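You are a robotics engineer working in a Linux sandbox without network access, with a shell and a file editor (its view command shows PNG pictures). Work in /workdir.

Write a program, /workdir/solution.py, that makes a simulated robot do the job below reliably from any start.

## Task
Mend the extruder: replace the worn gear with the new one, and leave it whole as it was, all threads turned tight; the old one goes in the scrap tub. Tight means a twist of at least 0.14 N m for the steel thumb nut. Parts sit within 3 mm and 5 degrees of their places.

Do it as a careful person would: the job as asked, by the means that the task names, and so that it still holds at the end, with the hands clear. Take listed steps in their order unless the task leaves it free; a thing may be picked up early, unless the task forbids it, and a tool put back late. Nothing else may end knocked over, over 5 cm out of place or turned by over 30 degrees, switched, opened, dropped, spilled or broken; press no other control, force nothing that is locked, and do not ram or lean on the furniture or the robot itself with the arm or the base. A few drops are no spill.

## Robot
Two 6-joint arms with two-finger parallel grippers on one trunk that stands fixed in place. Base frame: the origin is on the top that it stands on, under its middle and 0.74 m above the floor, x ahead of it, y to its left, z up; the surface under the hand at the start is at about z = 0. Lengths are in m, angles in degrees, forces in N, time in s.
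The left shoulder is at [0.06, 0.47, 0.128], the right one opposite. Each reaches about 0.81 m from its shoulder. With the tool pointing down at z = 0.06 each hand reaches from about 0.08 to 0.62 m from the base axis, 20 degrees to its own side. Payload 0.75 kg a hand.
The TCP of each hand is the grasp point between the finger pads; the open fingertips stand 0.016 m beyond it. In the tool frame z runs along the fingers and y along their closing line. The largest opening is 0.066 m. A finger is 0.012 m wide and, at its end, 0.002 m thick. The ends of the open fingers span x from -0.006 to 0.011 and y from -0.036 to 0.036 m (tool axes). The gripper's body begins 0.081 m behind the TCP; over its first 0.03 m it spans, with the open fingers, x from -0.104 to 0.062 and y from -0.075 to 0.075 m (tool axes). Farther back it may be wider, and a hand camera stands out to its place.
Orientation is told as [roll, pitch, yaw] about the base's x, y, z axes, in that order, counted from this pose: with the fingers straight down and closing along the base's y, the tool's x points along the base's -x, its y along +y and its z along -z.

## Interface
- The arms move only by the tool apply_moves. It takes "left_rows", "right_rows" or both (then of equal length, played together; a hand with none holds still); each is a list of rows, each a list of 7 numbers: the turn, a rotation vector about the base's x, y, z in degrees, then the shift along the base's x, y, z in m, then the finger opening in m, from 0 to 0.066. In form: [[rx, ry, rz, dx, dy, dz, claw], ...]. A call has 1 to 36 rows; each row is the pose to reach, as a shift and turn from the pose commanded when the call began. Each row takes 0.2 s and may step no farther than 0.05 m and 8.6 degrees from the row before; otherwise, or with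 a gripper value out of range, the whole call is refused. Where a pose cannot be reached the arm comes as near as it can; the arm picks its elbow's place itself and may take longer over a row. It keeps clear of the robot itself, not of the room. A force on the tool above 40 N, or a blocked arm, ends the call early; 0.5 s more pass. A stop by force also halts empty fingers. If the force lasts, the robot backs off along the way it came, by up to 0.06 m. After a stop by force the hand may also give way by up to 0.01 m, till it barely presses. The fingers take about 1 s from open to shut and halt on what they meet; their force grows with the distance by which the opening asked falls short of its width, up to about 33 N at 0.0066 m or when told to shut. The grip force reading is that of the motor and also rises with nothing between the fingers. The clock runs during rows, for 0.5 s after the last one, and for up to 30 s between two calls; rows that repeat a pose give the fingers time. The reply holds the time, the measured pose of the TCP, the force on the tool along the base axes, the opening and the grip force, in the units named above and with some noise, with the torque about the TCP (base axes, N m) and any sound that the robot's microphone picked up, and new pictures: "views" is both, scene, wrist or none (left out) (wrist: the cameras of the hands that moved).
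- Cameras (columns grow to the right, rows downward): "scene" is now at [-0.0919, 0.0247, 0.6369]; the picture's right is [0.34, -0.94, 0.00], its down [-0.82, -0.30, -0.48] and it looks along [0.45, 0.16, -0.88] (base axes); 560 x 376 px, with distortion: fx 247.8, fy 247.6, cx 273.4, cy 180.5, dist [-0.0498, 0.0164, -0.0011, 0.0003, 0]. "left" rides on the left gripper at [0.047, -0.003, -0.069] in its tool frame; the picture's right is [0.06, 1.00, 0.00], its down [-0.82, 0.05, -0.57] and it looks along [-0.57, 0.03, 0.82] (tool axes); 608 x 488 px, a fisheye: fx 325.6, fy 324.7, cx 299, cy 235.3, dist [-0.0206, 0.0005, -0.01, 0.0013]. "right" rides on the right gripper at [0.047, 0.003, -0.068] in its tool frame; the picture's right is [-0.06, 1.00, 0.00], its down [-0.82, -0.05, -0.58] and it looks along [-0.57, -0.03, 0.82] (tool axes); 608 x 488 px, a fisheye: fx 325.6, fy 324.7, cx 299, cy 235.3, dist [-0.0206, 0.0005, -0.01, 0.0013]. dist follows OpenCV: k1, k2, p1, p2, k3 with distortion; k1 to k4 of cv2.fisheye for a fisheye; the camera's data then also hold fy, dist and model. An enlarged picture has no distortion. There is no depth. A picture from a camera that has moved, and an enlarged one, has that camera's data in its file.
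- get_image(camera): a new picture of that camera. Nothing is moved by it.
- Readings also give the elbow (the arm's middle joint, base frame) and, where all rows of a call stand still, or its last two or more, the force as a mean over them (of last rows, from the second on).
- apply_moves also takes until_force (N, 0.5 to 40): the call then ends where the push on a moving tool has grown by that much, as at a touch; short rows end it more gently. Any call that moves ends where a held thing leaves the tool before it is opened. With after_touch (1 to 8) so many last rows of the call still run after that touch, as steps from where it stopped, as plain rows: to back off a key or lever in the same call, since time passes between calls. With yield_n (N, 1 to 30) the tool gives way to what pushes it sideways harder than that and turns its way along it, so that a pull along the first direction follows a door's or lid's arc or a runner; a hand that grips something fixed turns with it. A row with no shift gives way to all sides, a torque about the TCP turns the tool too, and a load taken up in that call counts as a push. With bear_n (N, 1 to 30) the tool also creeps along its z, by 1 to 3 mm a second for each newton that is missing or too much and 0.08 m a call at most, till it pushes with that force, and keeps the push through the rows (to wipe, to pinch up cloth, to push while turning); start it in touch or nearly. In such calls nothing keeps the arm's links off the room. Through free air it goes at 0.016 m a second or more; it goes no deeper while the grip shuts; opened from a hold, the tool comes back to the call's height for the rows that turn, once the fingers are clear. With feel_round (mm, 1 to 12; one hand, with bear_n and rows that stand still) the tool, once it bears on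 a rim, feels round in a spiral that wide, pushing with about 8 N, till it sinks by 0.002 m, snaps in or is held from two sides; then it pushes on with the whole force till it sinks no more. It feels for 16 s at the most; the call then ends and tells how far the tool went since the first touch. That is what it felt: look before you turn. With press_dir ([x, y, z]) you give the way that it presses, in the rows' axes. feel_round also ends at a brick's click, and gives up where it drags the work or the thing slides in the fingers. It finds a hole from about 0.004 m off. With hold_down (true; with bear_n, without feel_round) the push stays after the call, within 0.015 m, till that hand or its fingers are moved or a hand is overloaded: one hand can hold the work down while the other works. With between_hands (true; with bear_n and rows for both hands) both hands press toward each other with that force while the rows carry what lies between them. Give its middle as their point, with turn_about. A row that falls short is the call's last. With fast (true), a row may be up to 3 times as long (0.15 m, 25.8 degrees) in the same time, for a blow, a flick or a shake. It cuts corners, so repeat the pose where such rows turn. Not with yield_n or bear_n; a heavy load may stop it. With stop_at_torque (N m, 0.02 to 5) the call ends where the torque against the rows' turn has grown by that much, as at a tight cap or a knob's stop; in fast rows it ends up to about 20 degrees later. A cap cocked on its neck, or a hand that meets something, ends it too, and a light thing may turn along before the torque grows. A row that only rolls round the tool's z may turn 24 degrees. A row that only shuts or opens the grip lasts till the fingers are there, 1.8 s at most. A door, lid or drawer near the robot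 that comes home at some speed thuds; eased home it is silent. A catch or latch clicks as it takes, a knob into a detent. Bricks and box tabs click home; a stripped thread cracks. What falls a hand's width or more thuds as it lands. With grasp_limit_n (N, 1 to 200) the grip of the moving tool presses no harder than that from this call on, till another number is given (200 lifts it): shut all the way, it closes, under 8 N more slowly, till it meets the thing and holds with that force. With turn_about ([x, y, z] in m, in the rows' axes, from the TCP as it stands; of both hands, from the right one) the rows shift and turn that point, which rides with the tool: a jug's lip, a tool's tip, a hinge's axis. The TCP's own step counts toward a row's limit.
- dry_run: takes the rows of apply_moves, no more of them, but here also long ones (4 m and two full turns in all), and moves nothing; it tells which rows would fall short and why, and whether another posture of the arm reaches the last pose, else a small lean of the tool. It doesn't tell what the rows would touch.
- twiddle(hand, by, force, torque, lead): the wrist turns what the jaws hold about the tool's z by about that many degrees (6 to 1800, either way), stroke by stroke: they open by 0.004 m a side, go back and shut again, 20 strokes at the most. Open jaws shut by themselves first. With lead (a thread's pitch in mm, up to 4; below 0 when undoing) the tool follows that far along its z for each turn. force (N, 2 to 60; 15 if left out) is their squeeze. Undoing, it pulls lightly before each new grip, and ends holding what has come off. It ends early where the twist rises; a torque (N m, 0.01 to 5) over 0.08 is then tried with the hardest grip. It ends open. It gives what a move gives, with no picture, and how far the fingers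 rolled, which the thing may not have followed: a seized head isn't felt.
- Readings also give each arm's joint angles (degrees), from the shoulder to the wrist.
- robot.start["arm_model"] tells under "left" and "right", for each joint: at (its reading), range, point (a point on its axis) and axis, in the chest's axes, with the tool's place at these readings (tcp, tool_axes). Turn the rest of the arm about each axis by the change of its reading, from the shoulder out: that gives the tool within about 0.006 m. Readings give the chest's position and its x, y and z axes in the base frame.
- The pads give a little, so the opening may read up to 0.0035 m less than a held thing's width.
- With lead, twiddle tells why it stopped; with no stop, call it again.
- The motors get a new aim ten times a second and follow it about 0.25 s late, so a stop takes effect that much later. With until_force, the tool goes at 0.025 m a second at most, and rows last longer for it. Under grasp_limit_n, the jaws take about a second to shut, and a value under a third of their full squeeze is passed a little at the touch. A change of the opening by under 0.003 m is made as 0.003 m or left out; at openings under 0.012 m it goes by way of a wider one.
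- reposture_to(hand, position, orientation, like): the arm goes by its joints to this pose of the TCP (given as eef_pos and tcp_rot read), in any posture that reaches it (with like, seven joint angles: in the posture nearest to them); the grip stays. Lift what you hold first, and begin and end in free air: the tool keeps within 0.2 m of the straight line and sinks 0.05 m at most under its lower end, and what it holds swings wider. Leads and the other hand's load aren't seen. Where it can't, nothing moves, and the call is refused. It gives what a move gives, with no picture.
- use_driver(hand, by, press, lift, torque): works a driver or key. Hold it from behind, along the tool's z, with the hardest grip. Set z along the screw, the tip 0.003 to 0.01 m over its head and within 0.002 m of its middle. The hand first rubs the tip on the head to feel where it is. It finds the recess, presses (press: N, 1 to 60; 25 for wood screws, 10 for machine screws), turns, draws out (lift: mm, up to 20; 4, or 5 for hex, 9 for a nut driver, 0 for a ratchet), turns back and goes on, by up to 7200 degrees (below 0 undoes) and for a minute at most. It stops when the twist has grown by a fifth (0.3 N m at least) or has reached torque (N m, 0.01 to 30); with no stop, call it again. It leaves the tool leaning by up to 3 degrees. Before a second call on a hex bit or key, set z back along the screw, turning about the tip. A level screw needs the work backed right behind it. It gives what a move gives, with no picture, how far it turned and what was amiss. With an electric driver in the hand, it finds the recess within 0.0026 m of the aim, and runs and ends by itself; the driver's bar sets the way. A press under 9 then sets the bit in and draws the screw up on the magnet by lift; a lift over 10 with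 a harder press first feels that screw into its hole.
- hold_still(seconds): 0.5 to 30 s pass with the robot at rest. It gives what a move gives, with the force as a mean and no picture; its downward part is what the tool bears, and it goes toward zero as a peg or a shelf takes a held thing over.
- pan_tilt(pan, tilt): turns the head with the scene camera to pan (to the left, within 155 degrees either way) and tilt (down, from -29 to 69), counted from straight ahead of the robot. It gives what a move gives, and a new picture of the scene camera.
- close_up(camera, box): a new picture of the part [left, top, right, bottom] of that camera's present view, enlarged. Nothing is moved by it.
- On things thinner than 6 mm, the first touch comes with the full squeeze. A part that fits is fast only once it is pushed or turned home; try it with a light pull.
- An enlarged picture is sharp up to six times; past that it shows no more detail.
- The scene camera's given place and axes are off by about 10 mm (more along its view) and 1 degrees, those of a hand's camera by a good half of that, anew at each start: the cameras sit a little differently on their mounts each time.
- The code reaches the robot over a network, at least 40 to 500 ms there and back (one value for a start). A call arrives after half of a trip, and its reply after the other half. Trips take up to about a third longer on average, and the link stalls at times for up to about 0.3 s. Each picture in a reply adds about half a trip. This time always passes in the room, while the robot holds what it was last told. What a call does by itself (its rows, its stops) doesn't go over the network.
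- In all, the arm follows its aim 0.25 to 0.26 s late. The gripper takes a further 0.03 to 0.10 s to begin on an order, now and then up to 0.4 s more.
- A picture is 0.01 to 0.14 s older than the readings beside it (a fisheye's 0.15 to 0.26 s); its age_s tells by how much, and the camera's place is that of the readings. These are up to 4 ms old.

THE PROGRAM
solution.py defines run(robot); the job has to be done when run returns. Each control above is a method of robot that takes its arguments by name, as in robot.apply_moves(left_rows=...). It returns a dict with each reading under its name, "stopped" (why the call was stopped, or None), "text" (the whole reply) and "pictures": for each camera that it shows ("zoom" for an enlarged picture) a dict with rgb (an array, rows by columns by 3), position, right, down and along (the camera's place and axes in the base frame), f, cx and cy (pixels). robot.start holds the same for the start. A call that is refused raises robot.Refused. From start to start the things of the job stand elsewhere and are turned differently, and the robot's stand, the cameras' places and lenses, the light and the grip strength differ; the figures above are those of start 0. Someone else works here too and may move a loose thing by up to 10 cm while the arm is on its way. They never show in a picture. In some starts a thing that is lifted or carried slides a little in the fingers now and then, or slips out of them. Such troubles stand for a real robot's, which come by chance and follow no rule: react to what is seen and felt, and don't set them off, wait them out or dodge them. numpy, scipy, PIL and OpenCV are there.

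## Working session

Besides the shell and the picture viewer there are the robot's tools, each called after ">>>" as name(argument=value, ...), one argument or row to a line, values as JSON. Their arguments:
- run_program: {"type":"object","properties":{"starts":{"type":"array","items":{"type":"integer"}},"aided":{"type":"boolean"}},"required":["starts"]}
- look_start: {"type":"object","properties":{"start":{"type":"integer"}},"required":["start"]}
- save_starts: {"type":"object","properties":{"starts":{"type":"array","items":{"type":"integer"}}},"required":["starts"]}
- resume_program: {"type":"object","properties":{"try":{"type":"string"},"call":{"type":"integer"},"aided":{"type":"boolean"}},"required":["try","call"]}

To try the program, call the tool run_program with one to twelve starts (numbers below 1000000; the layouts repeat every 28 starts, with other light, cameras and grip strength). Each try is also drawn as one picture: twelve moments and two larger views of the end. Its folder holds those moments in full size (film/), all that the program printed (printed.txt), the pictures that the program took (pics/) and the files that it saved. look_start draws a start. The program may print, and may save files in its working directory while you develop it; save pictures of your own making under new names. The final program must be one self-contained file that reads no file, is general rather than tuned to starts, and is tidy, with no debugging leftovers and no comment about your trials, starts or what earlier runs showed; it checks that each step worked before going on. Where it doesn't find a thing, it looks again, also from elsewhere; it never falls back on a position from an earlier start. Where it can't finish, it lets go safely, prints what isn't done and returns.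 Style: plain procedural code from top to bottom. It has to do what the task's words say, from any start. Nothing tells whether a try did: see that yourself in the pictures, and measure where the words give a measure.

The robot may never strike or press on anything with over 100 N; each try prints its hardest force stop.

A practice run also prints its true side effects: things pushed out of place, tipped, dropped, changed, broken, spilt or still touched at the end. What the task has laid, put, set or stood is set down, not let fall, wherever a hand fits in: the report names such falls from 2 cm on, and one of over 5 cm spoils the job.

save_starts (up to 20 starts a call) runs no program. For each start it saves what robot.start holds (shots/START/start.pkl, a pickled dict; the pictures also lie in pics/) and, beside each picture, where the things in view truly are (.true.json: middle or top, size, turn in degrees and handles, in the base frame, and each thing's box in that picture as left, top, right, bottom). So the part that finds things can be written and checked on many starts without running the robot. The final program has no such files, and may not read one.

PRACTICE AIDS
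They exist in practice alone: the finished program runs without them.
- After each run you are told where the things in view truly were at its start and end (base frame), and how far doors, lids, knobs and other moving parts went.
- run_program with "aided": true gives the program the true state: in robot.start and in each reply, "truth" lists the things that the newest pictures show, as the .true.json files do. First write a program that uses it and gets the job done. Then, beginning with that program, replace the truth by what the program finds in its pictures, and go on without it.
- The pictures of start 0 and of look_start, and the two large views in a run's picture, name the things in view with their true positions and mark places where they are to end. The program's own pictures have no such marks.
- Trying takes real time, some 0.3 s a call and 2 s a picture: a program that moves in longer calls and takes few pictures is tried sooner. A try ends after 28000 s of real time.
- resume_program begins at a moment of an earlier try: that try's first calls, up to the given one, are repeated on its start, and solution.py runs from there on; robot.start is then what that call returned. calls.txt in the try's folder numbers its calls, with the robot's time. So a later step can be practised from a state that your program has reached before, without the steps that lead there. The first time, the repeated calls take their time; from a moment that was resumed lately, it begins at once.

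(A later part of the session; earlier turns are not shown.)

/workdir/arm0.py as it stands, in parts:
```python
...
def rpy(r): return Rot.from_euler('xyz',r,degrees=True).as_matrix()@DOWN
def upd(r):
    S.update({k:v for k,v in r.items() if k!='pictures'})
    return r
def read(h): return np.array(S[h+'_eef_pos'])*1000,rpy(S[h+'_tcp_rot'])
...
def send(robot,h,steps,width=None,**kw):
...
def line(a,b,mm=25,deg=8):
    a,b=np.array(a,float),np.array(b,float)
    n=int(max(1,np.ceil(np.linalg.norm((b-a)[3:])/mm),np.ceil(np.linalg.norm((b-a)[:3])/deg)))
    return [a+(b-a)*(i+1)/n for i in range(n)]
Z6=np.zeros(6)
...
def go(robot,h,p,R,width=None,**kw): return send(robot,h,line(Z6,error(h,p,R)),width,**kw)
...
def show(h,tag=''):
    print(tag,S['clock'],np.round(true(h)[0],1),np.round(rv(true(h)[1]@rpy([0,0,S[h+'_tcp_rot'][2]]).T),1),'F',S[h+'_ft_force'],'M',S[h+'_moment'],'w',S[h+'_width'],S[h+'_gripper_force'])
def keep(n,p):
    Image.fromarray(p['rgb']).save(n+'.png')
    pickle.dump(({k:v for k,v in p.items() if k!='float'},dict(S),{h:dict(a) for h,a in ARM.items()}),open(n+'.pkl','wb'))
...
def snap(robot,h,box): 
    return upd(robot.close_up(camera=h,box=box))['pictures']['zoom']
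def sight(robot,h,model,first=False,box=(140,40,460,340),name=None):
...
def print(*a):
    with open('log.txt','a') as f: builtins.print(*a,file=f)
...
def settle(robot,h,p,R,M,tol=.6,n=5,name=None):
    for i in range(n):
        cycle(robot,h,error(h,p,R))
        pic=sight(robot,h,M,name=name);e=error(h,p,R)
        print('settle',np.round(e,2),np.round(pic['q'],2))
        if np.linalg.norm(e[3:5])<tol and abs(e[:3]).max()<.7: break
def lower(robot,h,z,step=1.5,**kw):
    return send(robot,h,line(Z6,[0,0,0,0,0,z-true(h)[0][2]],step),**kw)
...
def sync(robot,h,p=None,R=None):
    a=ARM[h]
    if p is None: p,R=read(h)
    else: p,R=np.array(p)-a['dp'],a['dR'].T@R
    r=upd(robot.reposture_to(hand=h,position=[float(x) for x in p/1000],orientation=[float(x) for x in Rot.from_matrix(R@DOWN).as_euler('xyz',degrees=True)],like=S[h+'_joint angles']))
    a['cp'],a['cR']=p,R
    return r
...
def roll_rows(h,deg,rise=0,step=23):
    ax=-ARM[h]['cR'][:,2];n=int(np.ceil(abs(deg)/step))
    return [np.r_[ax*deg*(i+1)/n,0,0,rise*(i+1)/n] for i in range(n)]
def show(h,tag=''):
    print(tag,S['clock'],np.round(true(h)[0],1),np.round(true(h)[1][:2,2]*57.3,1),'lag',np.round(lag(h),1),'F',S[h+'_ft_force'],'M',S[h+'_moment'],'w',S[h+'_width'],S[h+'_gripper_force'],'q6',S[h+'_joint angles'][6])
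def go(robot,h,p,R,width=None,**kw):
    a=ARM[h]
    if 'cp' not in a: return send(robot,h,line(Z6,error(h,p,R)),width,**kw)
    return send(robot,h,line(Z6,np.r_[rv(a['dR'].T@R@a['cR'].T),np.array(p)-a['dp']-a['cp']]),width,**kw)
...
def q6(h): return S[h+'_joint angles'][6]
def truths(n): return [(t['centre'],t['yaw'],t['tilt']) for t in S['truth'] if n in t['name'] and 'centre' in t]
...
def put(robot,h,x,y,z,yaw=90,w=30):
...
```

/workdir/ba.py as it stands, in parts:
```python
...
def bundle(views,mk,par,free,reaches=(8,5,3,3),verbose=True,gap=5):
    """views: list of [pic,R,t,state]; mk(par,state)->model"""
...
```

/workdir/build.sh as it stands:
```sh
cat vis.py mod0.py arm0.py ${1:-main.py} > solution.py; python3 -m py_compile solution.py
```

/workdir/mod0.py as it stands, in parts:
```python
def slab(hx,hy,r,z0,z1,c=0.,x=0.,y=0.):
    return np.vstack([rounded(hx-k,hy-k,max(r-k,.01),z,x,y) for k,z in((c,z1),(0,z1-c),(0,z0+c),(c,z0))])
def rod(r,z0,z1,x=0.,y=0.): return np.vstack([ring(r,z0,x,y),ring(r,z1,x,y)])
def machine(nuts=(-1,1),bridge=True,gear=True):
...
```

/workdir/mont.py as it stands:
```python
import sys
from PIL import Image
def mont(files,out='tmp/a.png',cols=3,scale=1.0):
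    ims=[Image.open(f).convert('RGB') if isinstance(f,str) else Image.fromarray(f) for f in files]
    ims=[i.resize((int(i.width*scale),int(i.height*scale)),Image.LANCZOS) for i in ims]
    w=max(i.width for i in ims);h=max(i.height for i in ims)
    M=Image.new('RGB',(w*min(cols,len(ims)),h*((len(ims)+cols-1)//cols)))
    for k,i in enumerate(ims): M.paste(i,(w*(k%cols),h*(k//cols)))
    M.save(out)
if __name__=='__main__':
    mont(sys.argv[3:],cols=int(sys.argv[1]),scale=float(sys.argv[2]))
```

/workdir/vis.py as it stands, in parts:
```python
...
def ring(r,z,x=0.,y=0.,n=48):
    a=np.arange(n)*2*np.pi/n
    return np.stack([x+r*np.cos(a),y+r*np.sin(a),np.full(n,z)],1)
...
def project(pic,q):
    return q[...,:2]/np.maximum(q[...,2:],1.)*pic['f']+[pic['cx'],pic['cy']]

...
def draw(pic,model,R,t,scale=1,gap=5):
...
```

```bash
cd /workdir; L=runs/011_start7/log.txt; grep -n -B1 -A12 '^turn9' $L | cut -c1-170 | head -16; grep -A12 '^pull' $L | tail -14 | cut -c1-150;  grep '^lift\|^grip\|^low\|STOP' $L | cut -c1-150; python3 mont.py 4 0.75 runs/011_start7/{held1,heldz1,put-60_-170,brheld,v0,v1,v3,v5}.png
```

```text
31-open9 119.6 [  0.2 -53.8 121.1] [-0.6 -0.7] lag [ 1.1 -0.1 -0.5  0.3  2.1  7.8] F [0.4, 3.4, 0.3] M [-0.09, -0.08, 0.03] w 0.0258 0.1 q6 164.3
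32:turn9 125.2 [ -0.  -53.8 121.4] [-0.6 -0.7] lag [ 1.2 -0.2  0.5  0.4  2.   8.2] F [0.4, -0.5, 0.9] M [0.22, -0.02, -0.02] w 0.0166 32.6 q6 -164.7
33-114.30000000000004 [([0.095, 0.034, 0.101], -90.0, 0), ([0.095, -0.074, 0.106], -33.0, 0)]
34-pull 126.9 [ -0.3 -55.2 127.6] [-0.7 -1.8] lag [ 2.2 -0.2  0.2  0.7  3.4 14. ] F [-1.7, -1.2, -6.1] M [0.26, 0.08, -0.03] w 0.0166 33.1 q6 -164.9
35-put 137.2 [ -58.7 -131.2   43.9] [ 0.  -0.3] lag [ 0.3  0.   0.1 -1.3  1.2  0.6] F [0.4, 1.9, 3.7] M [-0.15, -0.02, 0.02] w 0.0166 33.1 q6 2.3
36-put 138.7 [ -58.8 -130.7   28.4] [ 0.  -0.3] lag [ 0.3  0.   0.  -1.2  0.7  1.1] F [0.6, 1.5, 4.6] M [-0.22, -0.1, 0.06] w 0.0166 33.2 q6 2.3
37-put 140.2 [ -58.8 -130.8   24.7] [ 0.  -0.3] lag [ 0.3  0.   0.  -1.2  0.8  0.8] F [-1.0, 1.4, 4.8] M [-0.23, -0.06, 0.01] w 0.0166 33.0 q6 2.2
38-put 141.6 [ -58.8 -130.7   24.3] [ 0.  -0.2] lag [ 0.2  0.   0.  -1.2  0.7 -2.8] F [0.5, -2.9, 16.2] M [-0.32, -0.09, 0.04] w 0.0166 32.6 q6 2.2
39-put 143.8 [ -58.3 -130.4   24.3] [ 0.2 -0.1] lag [ 0.1  0.2  0.1 -1.7  0.4 -2.8] F [-0.6, 2.4, 1.1] M [-0.25, 0.01, -0.05] w 0.0297 0.1 q6 2.5
40-settle [ 0.06  0.12  0.22 -2.67  0.43  2.42] [363.     0.89   0.27]
41-settle [ 0.26  0.08 -0.37 -0.23  0.87  1.92] [370.     0.9    0.31]
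42-open0 162.7 [ -1.5  53.1 115. ] [-0.2 -0.3] lag [ 1.  -0.  -0.3 -0.5  1.6  7.6] F [-0.1, 3.4, 2.4] M [-0.2, -0.04, 0.04] w 0.0255 0.0 q6 164.9
43-turn0 168.2 [ -0.4  53.7 115.3] [ 0.  -0.2] lag [ 0.9  0.1  0.6 -0.8  1.5  7.8] F [-0.1, -3.8, 0.6] M [0.29, -0.14, -0.07] w 0.0166 33.4 q6 -164.2
44-107.73 [([0.095, 0.034, 0.101], -121.0, 0), ([0.036, -0.15, 0.006], 171.0, 0)]
--
69-open9 260.0 [ -0.2  54.3 120.6] [-0.1 -0.6] lag [ 1.3  0.  -0.4  0.7  1.4 11.6] F [0.2, 10.1, 3.0] M [-0.23, -0.02, 0.01] w 0.0258 0.1 q6 164.8
--
pull 267.2 [ -0.4  52.7 129.4] [-0.3 -1.3] lag [ 2.  -0.1  0.2  1.   2.8 15.8] F [-0.4, -7.5, -5.6] M [0.19, -0.02, -0.02] w 0.0168 33.3 q6 -164.6
put 278.8 [ -59.4 -171.1   44. ] [ 0.1 -0.2] lag [ 0.2  0.1  0.3 -0.6  1.1  0.5] F [0.8, 2.1, 3.0] M [-0.14, -0.04, 0.02] w 0.0168 33.2 q6 3.1
put 280.3 [ -59.4 -170.6   29. ] [ 0.1 -0.1] lag [ 0.1  0.1  0.3 -0.6  0.6  0.5] F [0.3, 2.1, 3.9] M [-0.18, -0.03, 0.02] w 0.0168 32.9 q6 3.1
put 281.8 [ -59.3 -170.5   24.6] [ 0.1 -0.2] lag [ 0.2  0.1  0.3 -0.7  0.5  0.9] F [-0.2, 0.5, 4.3] M [-0.22, -0.07, 0.0] w 0.0168 33.2 q6 3.1
put 283.2 [ -59.4 -170.7   21.3] [ 0.1 -0.1] lag [ 0.1  0.1  0.3 -0.6  0.7  0.2] F [-0.7, -0.1, 10.0] M [-0.24, -0.07, 0.0] w 0.0168 33.0 q6 3.0
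put 284.7 [ -59.5 -170.3   20.4] [0.1 0.2] lag [-0.2  0.1  0.3 -0.5  0.3 -2.9] F [0.5, -4.6, 22.0] M [-0.36, -0.07, -0.05] w 0.0168 32.9 q6 3.0
put 286.8 [ -59.3 -169.4   20.3] [0.2 0.4] lag [-0.4  0.2  0.2 -0.7 -0.6 -2.8] F [1.0, 0.0, 0.0] M [0.23, 0.05, -0.03] w 0.0297 0.0 q6 3.1
settle [-0.37  0.18 -0.31 -2.06 -3.33 -4.01] [408.     0.92   0.26]
settle [ 0.08 -0.2  -0.09  0.96 -0.01  3.22] [417.     0.93   0.27]
settle [ 0.11  0.12 -0.01 -0.1  -0.45  0.11] [425.     0.93   0.28]
low 307.2 [ -0.5  -2.1 106.8] [0.1 0.5] lag [ 0.5  0.1 -0.  -0.7  0.5  3.1] F [-1.3, 1.1, 3.8] M [-0.23, -0.06, 0.0] w 0.0398 0.0 q6 -6.2
grip 309.1 [ -0.5  -2.2 106.4] [0.1 0.5] lag [ 0.5  0.1 -0.  -0.7  0.6  3.5] F [-0.2, -0.4, 5.2] M [-0.06, 0.09, 0.02] w 0.0232 33.2 q6 -6.2
grip 309.1 [ -0.2  -2.3 106.5] [0.2 0.4] lag [ 0.5  0.1 -0.  -0.7  0.6  3.5] F [-0.2, -0.4, 5.2] M [-0.06, 0.09, 0.02] w 0.0232 33.2 q6 -6.2
low 307.2 [ -0.5  -2.1 106.8] [0.1 0.5] lag [ 0.5  0.1 -0.  -0.7  0.5  3.1] F [-1.3, 1.1, 3.8] M [-0.23, -0.06, 0.0] w 0.0398 0.0 q6 -6.2
grip 309.1 [ -0.5  -2.2 106.4] [0.1 0.5] lag [ 0.5  0.1 -0.  -0.7  0.6  3.5] F [-0.2, -0.4, 5.2] M [-0.06, 0.09, 0.02] w 0.0232 33.2 q6 -6.2
grip 309.1 [ -0.2  -2.3 106.5] [0.2 0.4] lag [ 0.5  0.1 -0.  -0.7  0.6  3.5] F [-0.2, -0.4, 5.2] M [-0.06, 0.09, 0.02] w 0.0232 33.2 q6 -6.2
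lift 311.3 [  0.   -2.8 106.7] [0.2 0.2] lag [ 0.7  0.1 -0.  -0.9  1.1  9.3] F [-0.2, -3.7, -4.3] M [0.33, 0.03, -0.02] w 0.0232 33.3 q6 -6.2
lift 312.8 [ -0.8  -2.8 110.3] [ 0.2 -0. ] lag [ 0.9  0.1 -0.1 -0.1  1.1 11.7] F [-1.2, -1.0, -6.0] M [0.36, 0.05, 0.02] w 0.0232 32.7 q6 -6.2
lift 314.3 [ -0.9  -2.7 113.5] [ 0.1 -0.3] lag [ 1.2 -0.  -0.1 -0.   1.  14.5] F [-0.3, 1.1, -6.9] M [0.35, -0.01, 0.03] w 0.0232 32.9 q6 -6.1
lift 315.8 [ -1.   -2.5 117.5] [ 0.1 -0.5] lag [ 1.4 -0.  -0.1  0.1  0.8 16.5] F [0.0, 3.8, -7.0] M [0.35, 0.05, 0.02] w 0.0232 33.3 q6 -6.1
lift 317.3 [ -1.   -2.5 122. ] [ 0.1 -0.8] lag [ 1.7 -0.  -0.1  0.1  0.8 18. ] F [0.5, 5.3, -7.2] M [0.37, -0.02, 0.02] w 0.0232 33.1 q6 -6.1
lift 318.7 [ -1.2  -2.4 126.8] [ 0.1 -1. ] lag [ 1.9 -0.  -0.1  0.3  0.7 19.2] F [0.7, 6.8, -7.2] M [0.29, -0.01, -0.01] w 0.0232 32.8 q6 -6.1
```

View /workdir/tmp/a.png

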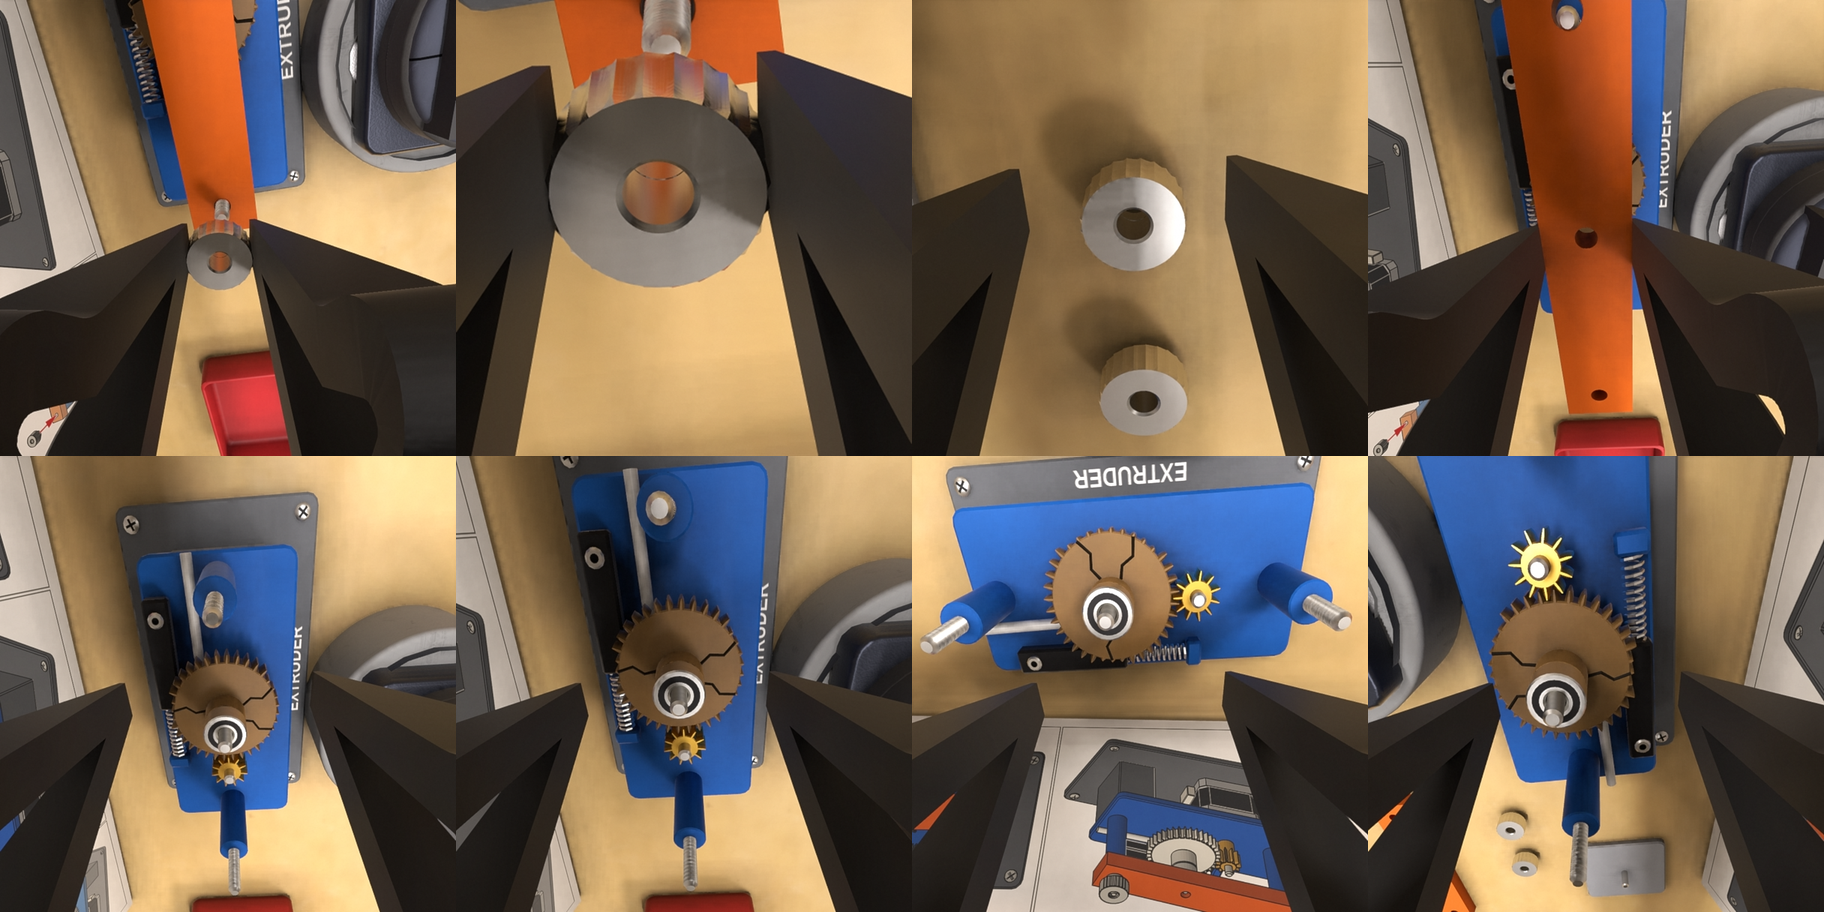

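```bash
cd /workdir
L=runs/011_start7/log.txt; grep '^1[01][0-9]\.' $L | cut -c1-6,30-120 | sed 's/(\[0.036.*//' ; grep '^turn' $L | head -10 | cut -c1-35 ; cat > t4.py <<'E'
import pickle
from ba import *
from mont import mont
exec(open('mod0.py').read())
par=dict(pr=6,pz=85,sr=2.5,sz=106,sc=1.5,sz1=104.5,ny=54,hy=-7.66,az=93,ar=2.5,ac=1.6,bz=83,bo=7,bi1=5.4,bi2=4,gz=66,gr=20,py=19.5,pnz=70,pnr=1.7)
def mk(p,st):
    m=[]
    for s in(-1,1):
        y=s*p['ny']
        m+=[('any',ring(p['sc'],p['sz'],0,y),False)]
        m+=[('any',np.vstack([ring(p['sc'],p['sz'],0,y),ring(p['sr'],p['sz1'],0,y),ring(p['sr'],p['pz'],0,y)]),True)]
    y=p['hy']
    m+=[('any',ring(p['ac'],p['az'],0,y),False),(None,rod(2.5,p['bz'],p['az'],0,y),True)]
    m+=[('any',ring(p['bi2'],p['bz'],0,y),False),('any',ring(p['bi1'],p['bz'],0,y),False),('any',ring(p['bo'],p['bz'],0,y),True)]
    m+=[('blue',rod(p['pr'],48,p['pz'],0,54*s),True) for s in(-1,1)]
    m+=[(None,rod(24,58,66,0,-7.66),True),(None,rod(8,66,84,0,-7.66),True)]
    m+=[(None,slab(5,40,0,48,57,0,25,-14),True)]
    m+=[('blue',slab(30.08,63.95,5.5,42.3,48.3,.8),True),('plate',slab(45.2,80.3,5.6,1.2,5.2,.8),True)]
    return m
views=[]
for k in range(4):
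    pic,S,A=pickle.load(open(f'runs/011_start7/v{k}.pkl','rb'));print(pic['q'])
    views.append([pic,*pic['pose'],None])
bundle(views,mk,par,['pr','pz','sr','sz','sc','sz1','hy','az','ac','bz','bo','bi1','bi2'],(5,4,3,3,2,2),gap=3)
ims=[draw(p,mk(par,s),R,t,3,3) for p,R,t,s in views]
def crop(i,P):
    p,R,t,_=views[i];u=(project(p,R@P+t)*3).astype(int);return ims[i][max(0,u[1]-220):u[1]+220,max(0,u[0]-220):u[0]+220]
mont([crop(1,[0,-7.66,83]),crop(3,[0,-7.66,83]),crop(3,[0,-54,92]),crop(0,[0,-54,92])],cols=4)
E
python3 t4.py
```

```text
107.73], -90.0, 0), ([0.095, -0.074, 0.101], -120.0, 0)]
108.460.034, 0.101], -90.0, 0), ([0.095, -0.074, 0.102], -151.0, 0)]
109.190.034, 0.101], -90.0, 0), ([0.095, -0.074, 0.103], 178.0, 0)]
109.920.034, 0.101], -90.0, 0), ([0.095, -0.074, 0.104], 148.0, 0)]
110.650.034, 0.101], -90.0, 0), ([0.095, -0.074, 0.104], 117.0, 0)]
111.380.034, 0.101], -90.0, 0), ([0.095, -0.074, 0.105], 85.0, 0)]
112.110.034, 0.101], -90.0, 0), ([0.095, -0.074, 0.106], 56.0, 2)]
112.840.034, 0.101], -90.0, 0), ([0.095, -0.074, 0.106], 27.0, 1)]
113.570.034, 0.101], -90.0, 0), ([0.095, -0.074, 0.106], -4.0, 0)]
114.300.034, 0.101], -90.0, 0), ([0.095, -0.074, 0.106], -33.0, 0)]
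107.73], -121.0, 0), 
108.460.034, 0.102], -152.0, 0), 
109.190.034, 0.103], 176.0, 0), 
109.920.034, 0.104], 146.0, 0), 
110.650.034, 0.104], 115.0, 0), 
111.380.034, 0.105], 82.0, 0), 
112.110.034, 0.106], 53.0, 1), 
112.840.034, 0.106], 23.0, 0), 
113.570.034, 0.106], -7.0, 0), 
114.300.034, 0.107], -37.0, 0), 
turn0 27.6 [ -0.8 -55.3 113.9] [-0.
turn1 38.4 [ -0.8 -55.6 114.4] [-0.
turn2 49.5 [ -0.6 -55.2 114.9] [-0.
turn3 60.3 [ -0.3 -54.4 115.9] [-0.
turn4 71.1 [ -0.4 -54.4 117.1] [-0.
turn5 82.0 [ -0.3 -54.6 117.8] [-0.
turn6 92.8 [  0.2 -54.3 119.1] [-0.
turn7 103.7 [  0.1 -54.2 120. ] [-0
turn8 114.4 [  0.1 -53.9 120.9] [-0
turn9 125.2 [ -0.  -53.8 121.4] [-0
[326, np.float64(0.9261363636363636), 0.3148387106671709]
[256, np.float64(0.9588014981273408), 0.2983819744613377]
[231, np.float64(0.9314516129032258), 0.22854879559510805]
[222, np.float64(1.0), 0.2675465711823113]
good 0.87 rms 0.275
pr=6.39(0.01)  pz=85.56(0.06)  sr=2.53(0.01)  sz=107.35(0.04)  sc=1.50(0.01)  sz1=105.57(0.08)  hy=-7.75(0.02)  az=93.56(0.07)  ac=1.71(0.02)  bz=84.56(0.04)  bo=6.31(0.01)  bi1=6.31(0.01)  bi2=4.44(0.02)
```

View /workdir/tmp/a.png

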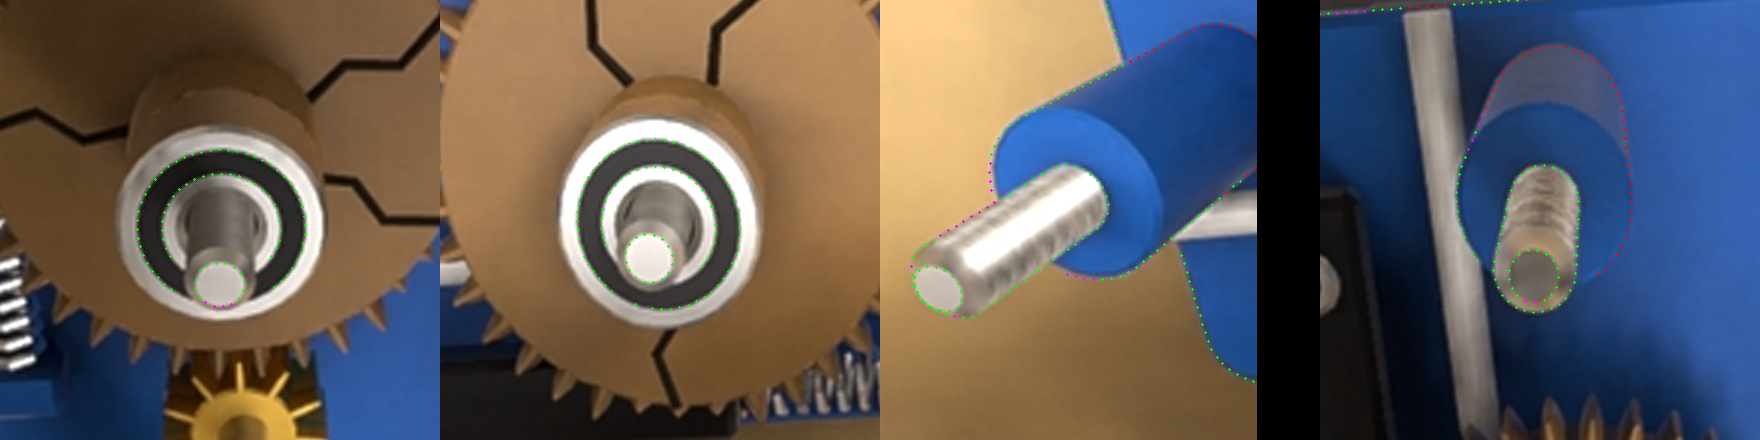

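```bash
cd /workdir
cat > main.py <<'E'
def run(robot):
    upd(robot.start);ARM.update(pickle.load(open('/workdir/runs/011_start7/arm.pkl','rb')));h='right'
    Y=rpy([0,0,90]);M=machine((),False)
    ARM[h]['cp'],ARM[h]['cR']=read(h)
    send(robot,h,line(Z6,[0,0,0,0,-60,70]));send(robot,h,roll_rows(h,q6(h)))
    sync(robot,h,[0,-30,190],Y);show(h)
    for d in ([-100,30,0],[-150,30,0],[-130,30,100],[-100,30,-150]):
        print(d,robot.dry_run(right_rows=[[0,0,0,*[x/1000 for x in d],.03]])['text'])
    go(robot,h,[0,-8,130],Y,28);sight(robot,h,M,True)
    settle(robot,h,[0,-8.75,115],Y,M,name='bear')
    lower(robot,h,94,2);show(h,'low');sight(robot,h,M);show(h,'low');send(robot,h,[Z6]*2,0);show(h,'grip')
    for i in range(5):
        send(robot,h,line(Z6,[0,0,0,0,0,8],3));show(h,'lift');print(truths('bearing'))
    keep('bheld',snap(robot,h,[240,150,360,270]))
    put(robot,h,-60,-210,18)
    go(robot,h,[0,-8,150],Y,28)
    settle(robot,h,[0,-8.75,115],Y,M,name='gear');keep('gearz',snap(robot,h,[220,100,380,260]))
    lower(robot,h,84,2);show(h,'low');sight(robot,h,M);show(h,'low');send(robot,h,[Z6]*2,0);show(h,'grip')
    for i in range(9):
        send(robot,h,line(Z6,[0,0,0,0,0,8],3));show(h,'lift');print(truths('worn'))
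    keep('gheld',snap(robot,h,[190,90,410,310]))
    put(robot,h,60,-130,36)
    M=machine((),False,False);k=0
    for p,ob in (([0,-8,125],[0,0,90]),([0,-60,125],[0,0,90]),([20,0,130],[0,0,0])):
        go(robot,h,np.array(p)+[0,0,20],rpy(ob),50);go(robot,h,p,rpy(ob));send(robot,h,[Z6]*2)
        sight(robot,h,M,name=f'v{k}');k+=1
    go(robot,h,[0,-100,150],Y);go(robot,h,[-68,-276,150],Y);k=0
    for p,ob in (([-68,-276,70],[0,0,90]),([-68,-276,50],[0,0,90]),([-68,-276,60],[0,0,135]),([-68,-276,60],[0,-35,135])):
        go(robot,h,p,rpy(ob),50);send(robot,h,[Z6]*2);show(h)
        keep(f'n{k}',snap(robot,h,[200,90,400,290]));k+=1
    go(robot,h,[-68,-276,60],Y,28)
    pickle.dump(ARM,open('arm.pkl','wb'))
E
sh build.sh
```

```text
(no output)
```

>>> resume_program(
  try="011_start7",
  call=183,
  aided=true,
)

```text
start 7: the program ran to its end; ended at 511 s after 91 calls; force stops 0; side effects: none; picture: runs/012_start7/film.png
truly, at the start (base frame, m): new gear middle [0.027, -0.296, 0.014], turned 119.0 degrees; gear bridge middle [0.095, -0.02, 0.09], turned -90.0 degrees; steel thumb nut middle [0.095, 0.034, 0.101], turned -90.0 degrees; steel thumb nut middle [0.095, -0.074, 0.101], turned -90.0 degrees; worn gear middle [0.095, -0.028, 0.062], turned -90.0 degrees; scrap tub top [0.095, 0.25, 0.004], turned -90.0 degrees
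truly, at the end (base frame, m): new gear middle [0.027, -0.296, 0.014], turned 119.0 degrees; gear bearing middle [0.037, -0.229, 0.004], turned -90.0 degrees; gear bridge middle [-0.034, -0.186, 0.005], turned -90.0 degrees; steel thumb nut middle [0.036, -0.189, 0.006], turned 166.0 degrees; steel thumb nut middle [0.036, -0.15, 0.006], turned 171.0 degrees; worn gear middle [0.153, -0.149, 0.014], turned -90.0 degrees; scrap tub top [0.095, 0.25, 0.004], turned -90.0 degrees; gear holder middle [0.105, -0.21, 0.009], turned -90.0 degrees; leaflet middle [0.267, -0.027, 0.142], turned -91.0 degrees
```

```bash
cd /workdir && ls && wc -l *.py && cat vis.py
```

```text
__pycache__
arm0.py
ba.py
ba0.py
build.sh
lib0.py
main.py
mod0.py
mont.py
pics
runs
shots
solution.py
start0
t1.py
t2.py
t3.py
t4.py
tab.py
tmp
vis.py
  183 arm0.py
   40 ba.py
   47 ba0.py
   29 lib0.py
   32 main.py
   22 mod0.py
   11 mont.py
  374 solution.py
   27 t1.py
   41 t2.py
   74 t3.py
   28 t4.py
   12 tab.py
  137 vis.py
 1057 total
import numpy as np, cv2
from scipy.spatial.transform import Rotation as Rot

def rm(v): return Rot.from_rotvec(np.radians(v)).as_matrix()
def rv(R): return np.degrees(Rot.from_matrix(R).as_rotvec())

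def ring(r,z,x=0.,y=0.,n=48):
    a=np.arange(n)*2*np.pi/n
    return np.stack([x+r*np.cos(a),y+r*np.sin(a),np.full(n,z)],1)
def rounded(hx,hy,r,z,x=0.,y=0.):
    a=np.radians(np.arange(0,91,15))
    q=np.stack([hx-r+r*np.cos(a),hy-r+r*np.sin(a)],1)
    q=np.vstack([q*s for s in((1,1),(1,-1),(-1,1),(-1,-1))])
    return np.column_stack([q+[x,y],np.full(len(q),z)])

def project(pic,q):
    return q[...,:2]/np.maximum(q[...,2:],1.)*pic['f']+[pic['cx'],pic['cy']]

def chroma(c):
    l=np.log(c+8.)
    return l[...,0]-l[...,1],l[...,2]-l[...,1]
def ramp(v,a,b): return np.clip((v-a)/(b-a),0,1)
def like(kind,c):
    a,b=chroma(c)
    if kind=='blue': return ramp(b-a,.35,.65)
    if kind=='orange': return ramp(a,.42,.6)*ramp(-b,.2,.45)
    if kind=='wood': return ramp(-b,.17,.3)*ramp(a,.55,.45)
    if kind=='dark': return ramp(c.max(-1),70,45)
def gate(kind,ci,co):
    if kind in('blue','orange'): return like(kind,ci)*(1-like(kind,co))
    if kind=='finger': return ramp(ci.max(-1),110,70)*ramp(co.max(-1)-ci.max(-1),10,40)
    if kind=='plate': return (1-like('wood',ci))*(1-like('blue',ci))*like('wood',co)
    return 1.

def outline_points(pic,model,R,t,gap):
    """Points on the outlines of convex bodies (listed front to back) that no earlier body hides."""
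    h,w=pic['rgb'].shape[:2]
    hidden=pic['hidden'].copy() if 'hidden' in pic else np.zeros((h,w),np.uint8)
    out=[]
    for k,(kind,V,hides) in enumerate(model):
        uv=project(pic,V@R.T+t)
        i=cv2.convexHull(uv.astype('f4'),returnPoints=False)[:,0]
        if kind:
            j=np.roll(i,-1)
            d=uv[j]-uv[i]; L=np.linalg.norm(d,axis=1)+1e-9; s=np.r_[0,np.cumsum(L)]
            n=int(np.clip(s[-1]/gap,16,600))
            at=(np.arange(n)+.5)*s[-1]/n
            e=np.searchsorted(s,at)-1
            u=((at-s[e])/L[e])[:,None]
            zi,zj=(V[i[e]]@R[2]+t[2])[:,None],(V[j[e]]@R[2]+t[2])[:,None]
            u=u/zj/(u/zj+(1-u)/zi)
            P=V[i[e]]*(1-u)+V[j[e]]*u
            N=np.stack([d[e,1],-d[e,0]],1)/L[e,None]
            p=project(pic,P@R.T+t)
            ok=(p>4).all(1)&(p<[w-5,h-5]).all(1)
            ok[ok]=hidden[p[ok,1].astype(int),p[ok,0].astype(int)]==0
            out.append((k,kind,P[ok],N[ok],p[ok],np.stack([i[e],j[e]],1)[ok],u[ok]))
        if hides:
            poly=np.clip(uv[i],-5000,5000).round().astype(np.int32)
            cv2.fillConvexPoly(hidden,poly,1); cv2.polylines(hidden,[poly],True,1,7)
    return out

def find_edges(pic,kind,p,N,reach):
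    """Offset along each normal of the best edge of this kind, and its strength."""
    if 'float' not in pic: pic['float']=pic['rgb'].astype('f4')
    s=np.arange(-reach-5,reach+6)
    T=N[:,::-1]*[1,-1]
    prof=0
    for o in(-1.5,0,1.5):
        g=(p[:,None]+N[:,None]*s[None,:,None]+T[:,None]*o).astype('f4')
        prof=prof+cv2.remap(pic['float'],g[...,0],g[...,1],cv2.INTER_LINEAR,borderMode=cv2.BORDER_REPLICATE)/3
    m=2*reach+3
    sl=lambda o:prof[:,4+o:4+o+m]
    grad=np.linalg.norm(sl(-1)-sl(1),axis=2)
    ci,co=(sl(-2)+sl(-3)+sl(-4))/3,(sl(2)+sl(3)+sl(4))/3
    score=grad*gate(kind,ci,co)
    score=score[:,1:-1]*((grad[:,1:-1]>=grad[:,:-2])&(grad[:,1:-1]>=grad[:,2:]))
    b=np.argmax(score*(1-.5*(np.arange(-reach,reach+1)/(reach+1))**2),1)
    r=np.arange(len(p))
    g0,g1,g2=grad[r,b],grad[r,b+1],grad[r,b+2]
    off=b-reach+np.clip(.5*(g0-g2)/np.minimum(g0-2*g1+g2,-1e-6),-.5,.5)
    return off,score[r,b]

def fit(pic,model,R,t,reaches=(12,6,3,3),prior=(5.,10.),gap=5):
    """Pose (R,t: model to camera, mm) that lays the model's outlines on the picture's edges."""
    R0,t0=R,t
    for reach in reaches:
        P,N,Q,W,tot=[],[],[],[],0
        for k,kind,Pk,Nk,pk,_,_ in outline_points(pic,model,R,t,gap):
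            if len(pk):
                off,sc=find_edges(pic,kind,pk,Nk,reach)
                P.append(Pk);N.append(Nk);Q.append(pk+Nk*off[:,None]);W.append(ramp(sc,6,25))
        if not P: return R,t,0,0,9
        P,N,Q,W=map(np.concatenate,(P,N,Q,W))
        for it in range(6):
            A=P@R.T;q=A+t
            e=((Q-project(pic,q))*N).sum(1)
            g=np.column_stack([N,-(N*q[:,:2]).sum(1)/q[:,2]])*pic['f']/q[:,2:]
            J=np.hstack([np.cross(A,g)*np.pi/180,g])
            c=max(.6,reach*.6*.7**it)
            w=W/(1+(e/c)**2)**2/c**2
            pw=np.repeat(1/np.array(prior)**2,3)
            d=np.linalg.solve(J.T@(J*w[:,None])+np.diag(pw),J.T@(w*e)+pw*np.r_[rv(R0@R.T),t0-t])
            R=rm(d[:3])@R;t=t+d[3:]
    good=(W>.3)&(abs(e)<1.5)
    return R,t,int(good.sum()),good.mean(),float(np.sqrt((e[good]**2).mean())) if good.any() else 9

def draw(pic,model,R,t,scale=1,gap=5):
    im=cv2.resize(pic['rgb'],None,fx=scale,fy=scale,interpolation=cv2.INTER_CUBIC)
    for k,kind,P,N,p,_,_ in outline_points(pic,model,R,t,gap):
        if not len(p): continue
        off,sc=find_edges(pic,kind,p,N,3)
        for a,o,s in zip(p,off,sc):
            u=((a+.5)*scale-.5).round().astype(int)
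            cv2.circle(im,tuple(map(int,u)),1 if scale>1 else 0,(0,255,0) if s>10 and abs(o)<1 else (255,0,255) if s>10 else (255,0,0),-1)
    return im

def search(pic,model,R,t,shifts):
    """Of these shifts (model axes), the one at which the outlines best part the right colours."""
    if 'float' not in pic: pic['float']=pic['rgb'].astype('f4')
    img=cv2.GaussianBlur(pic['float'],(0,0),1.5)
    total=np.zeros(len(shifts))
    for k,kind,P,N,p,_,_ in outline_points(pic,model,R,t,12):
        if not len(p) or kind=='any': continue
        uv=project(pic,(P[None]+shifts[:,None])@R.T+t)
        ci,co=[cv2.remap(img,*(uv+s*N).astype('f4').transpose(2,0,1),cv2.INTER_LINEAR) for s in(-6,6)]
        total+=(gate(kind,ci,co)*(co.sum(-1)>0)).sum(1)
    return t+R@shifts[np.argmax(total)]
def grid(r,step):
    a=np.arange(-r,r+.1,step)
    return np.array([[x,y,0] for x in a for y in a])
def dark_mask(pic):
    return cv2.dilate(cv2.morphologyEx((pic['rgb'].max(2)<60).astype('u1'),cv2.MORPH_OPEN,np.ones((9,9))),np.ones((9,9)))

def cube(r,step):
    a=np.arange(-r,r+.1,step)
    return np.array([[x,y,z] for x in a for y in a for z in a])
```

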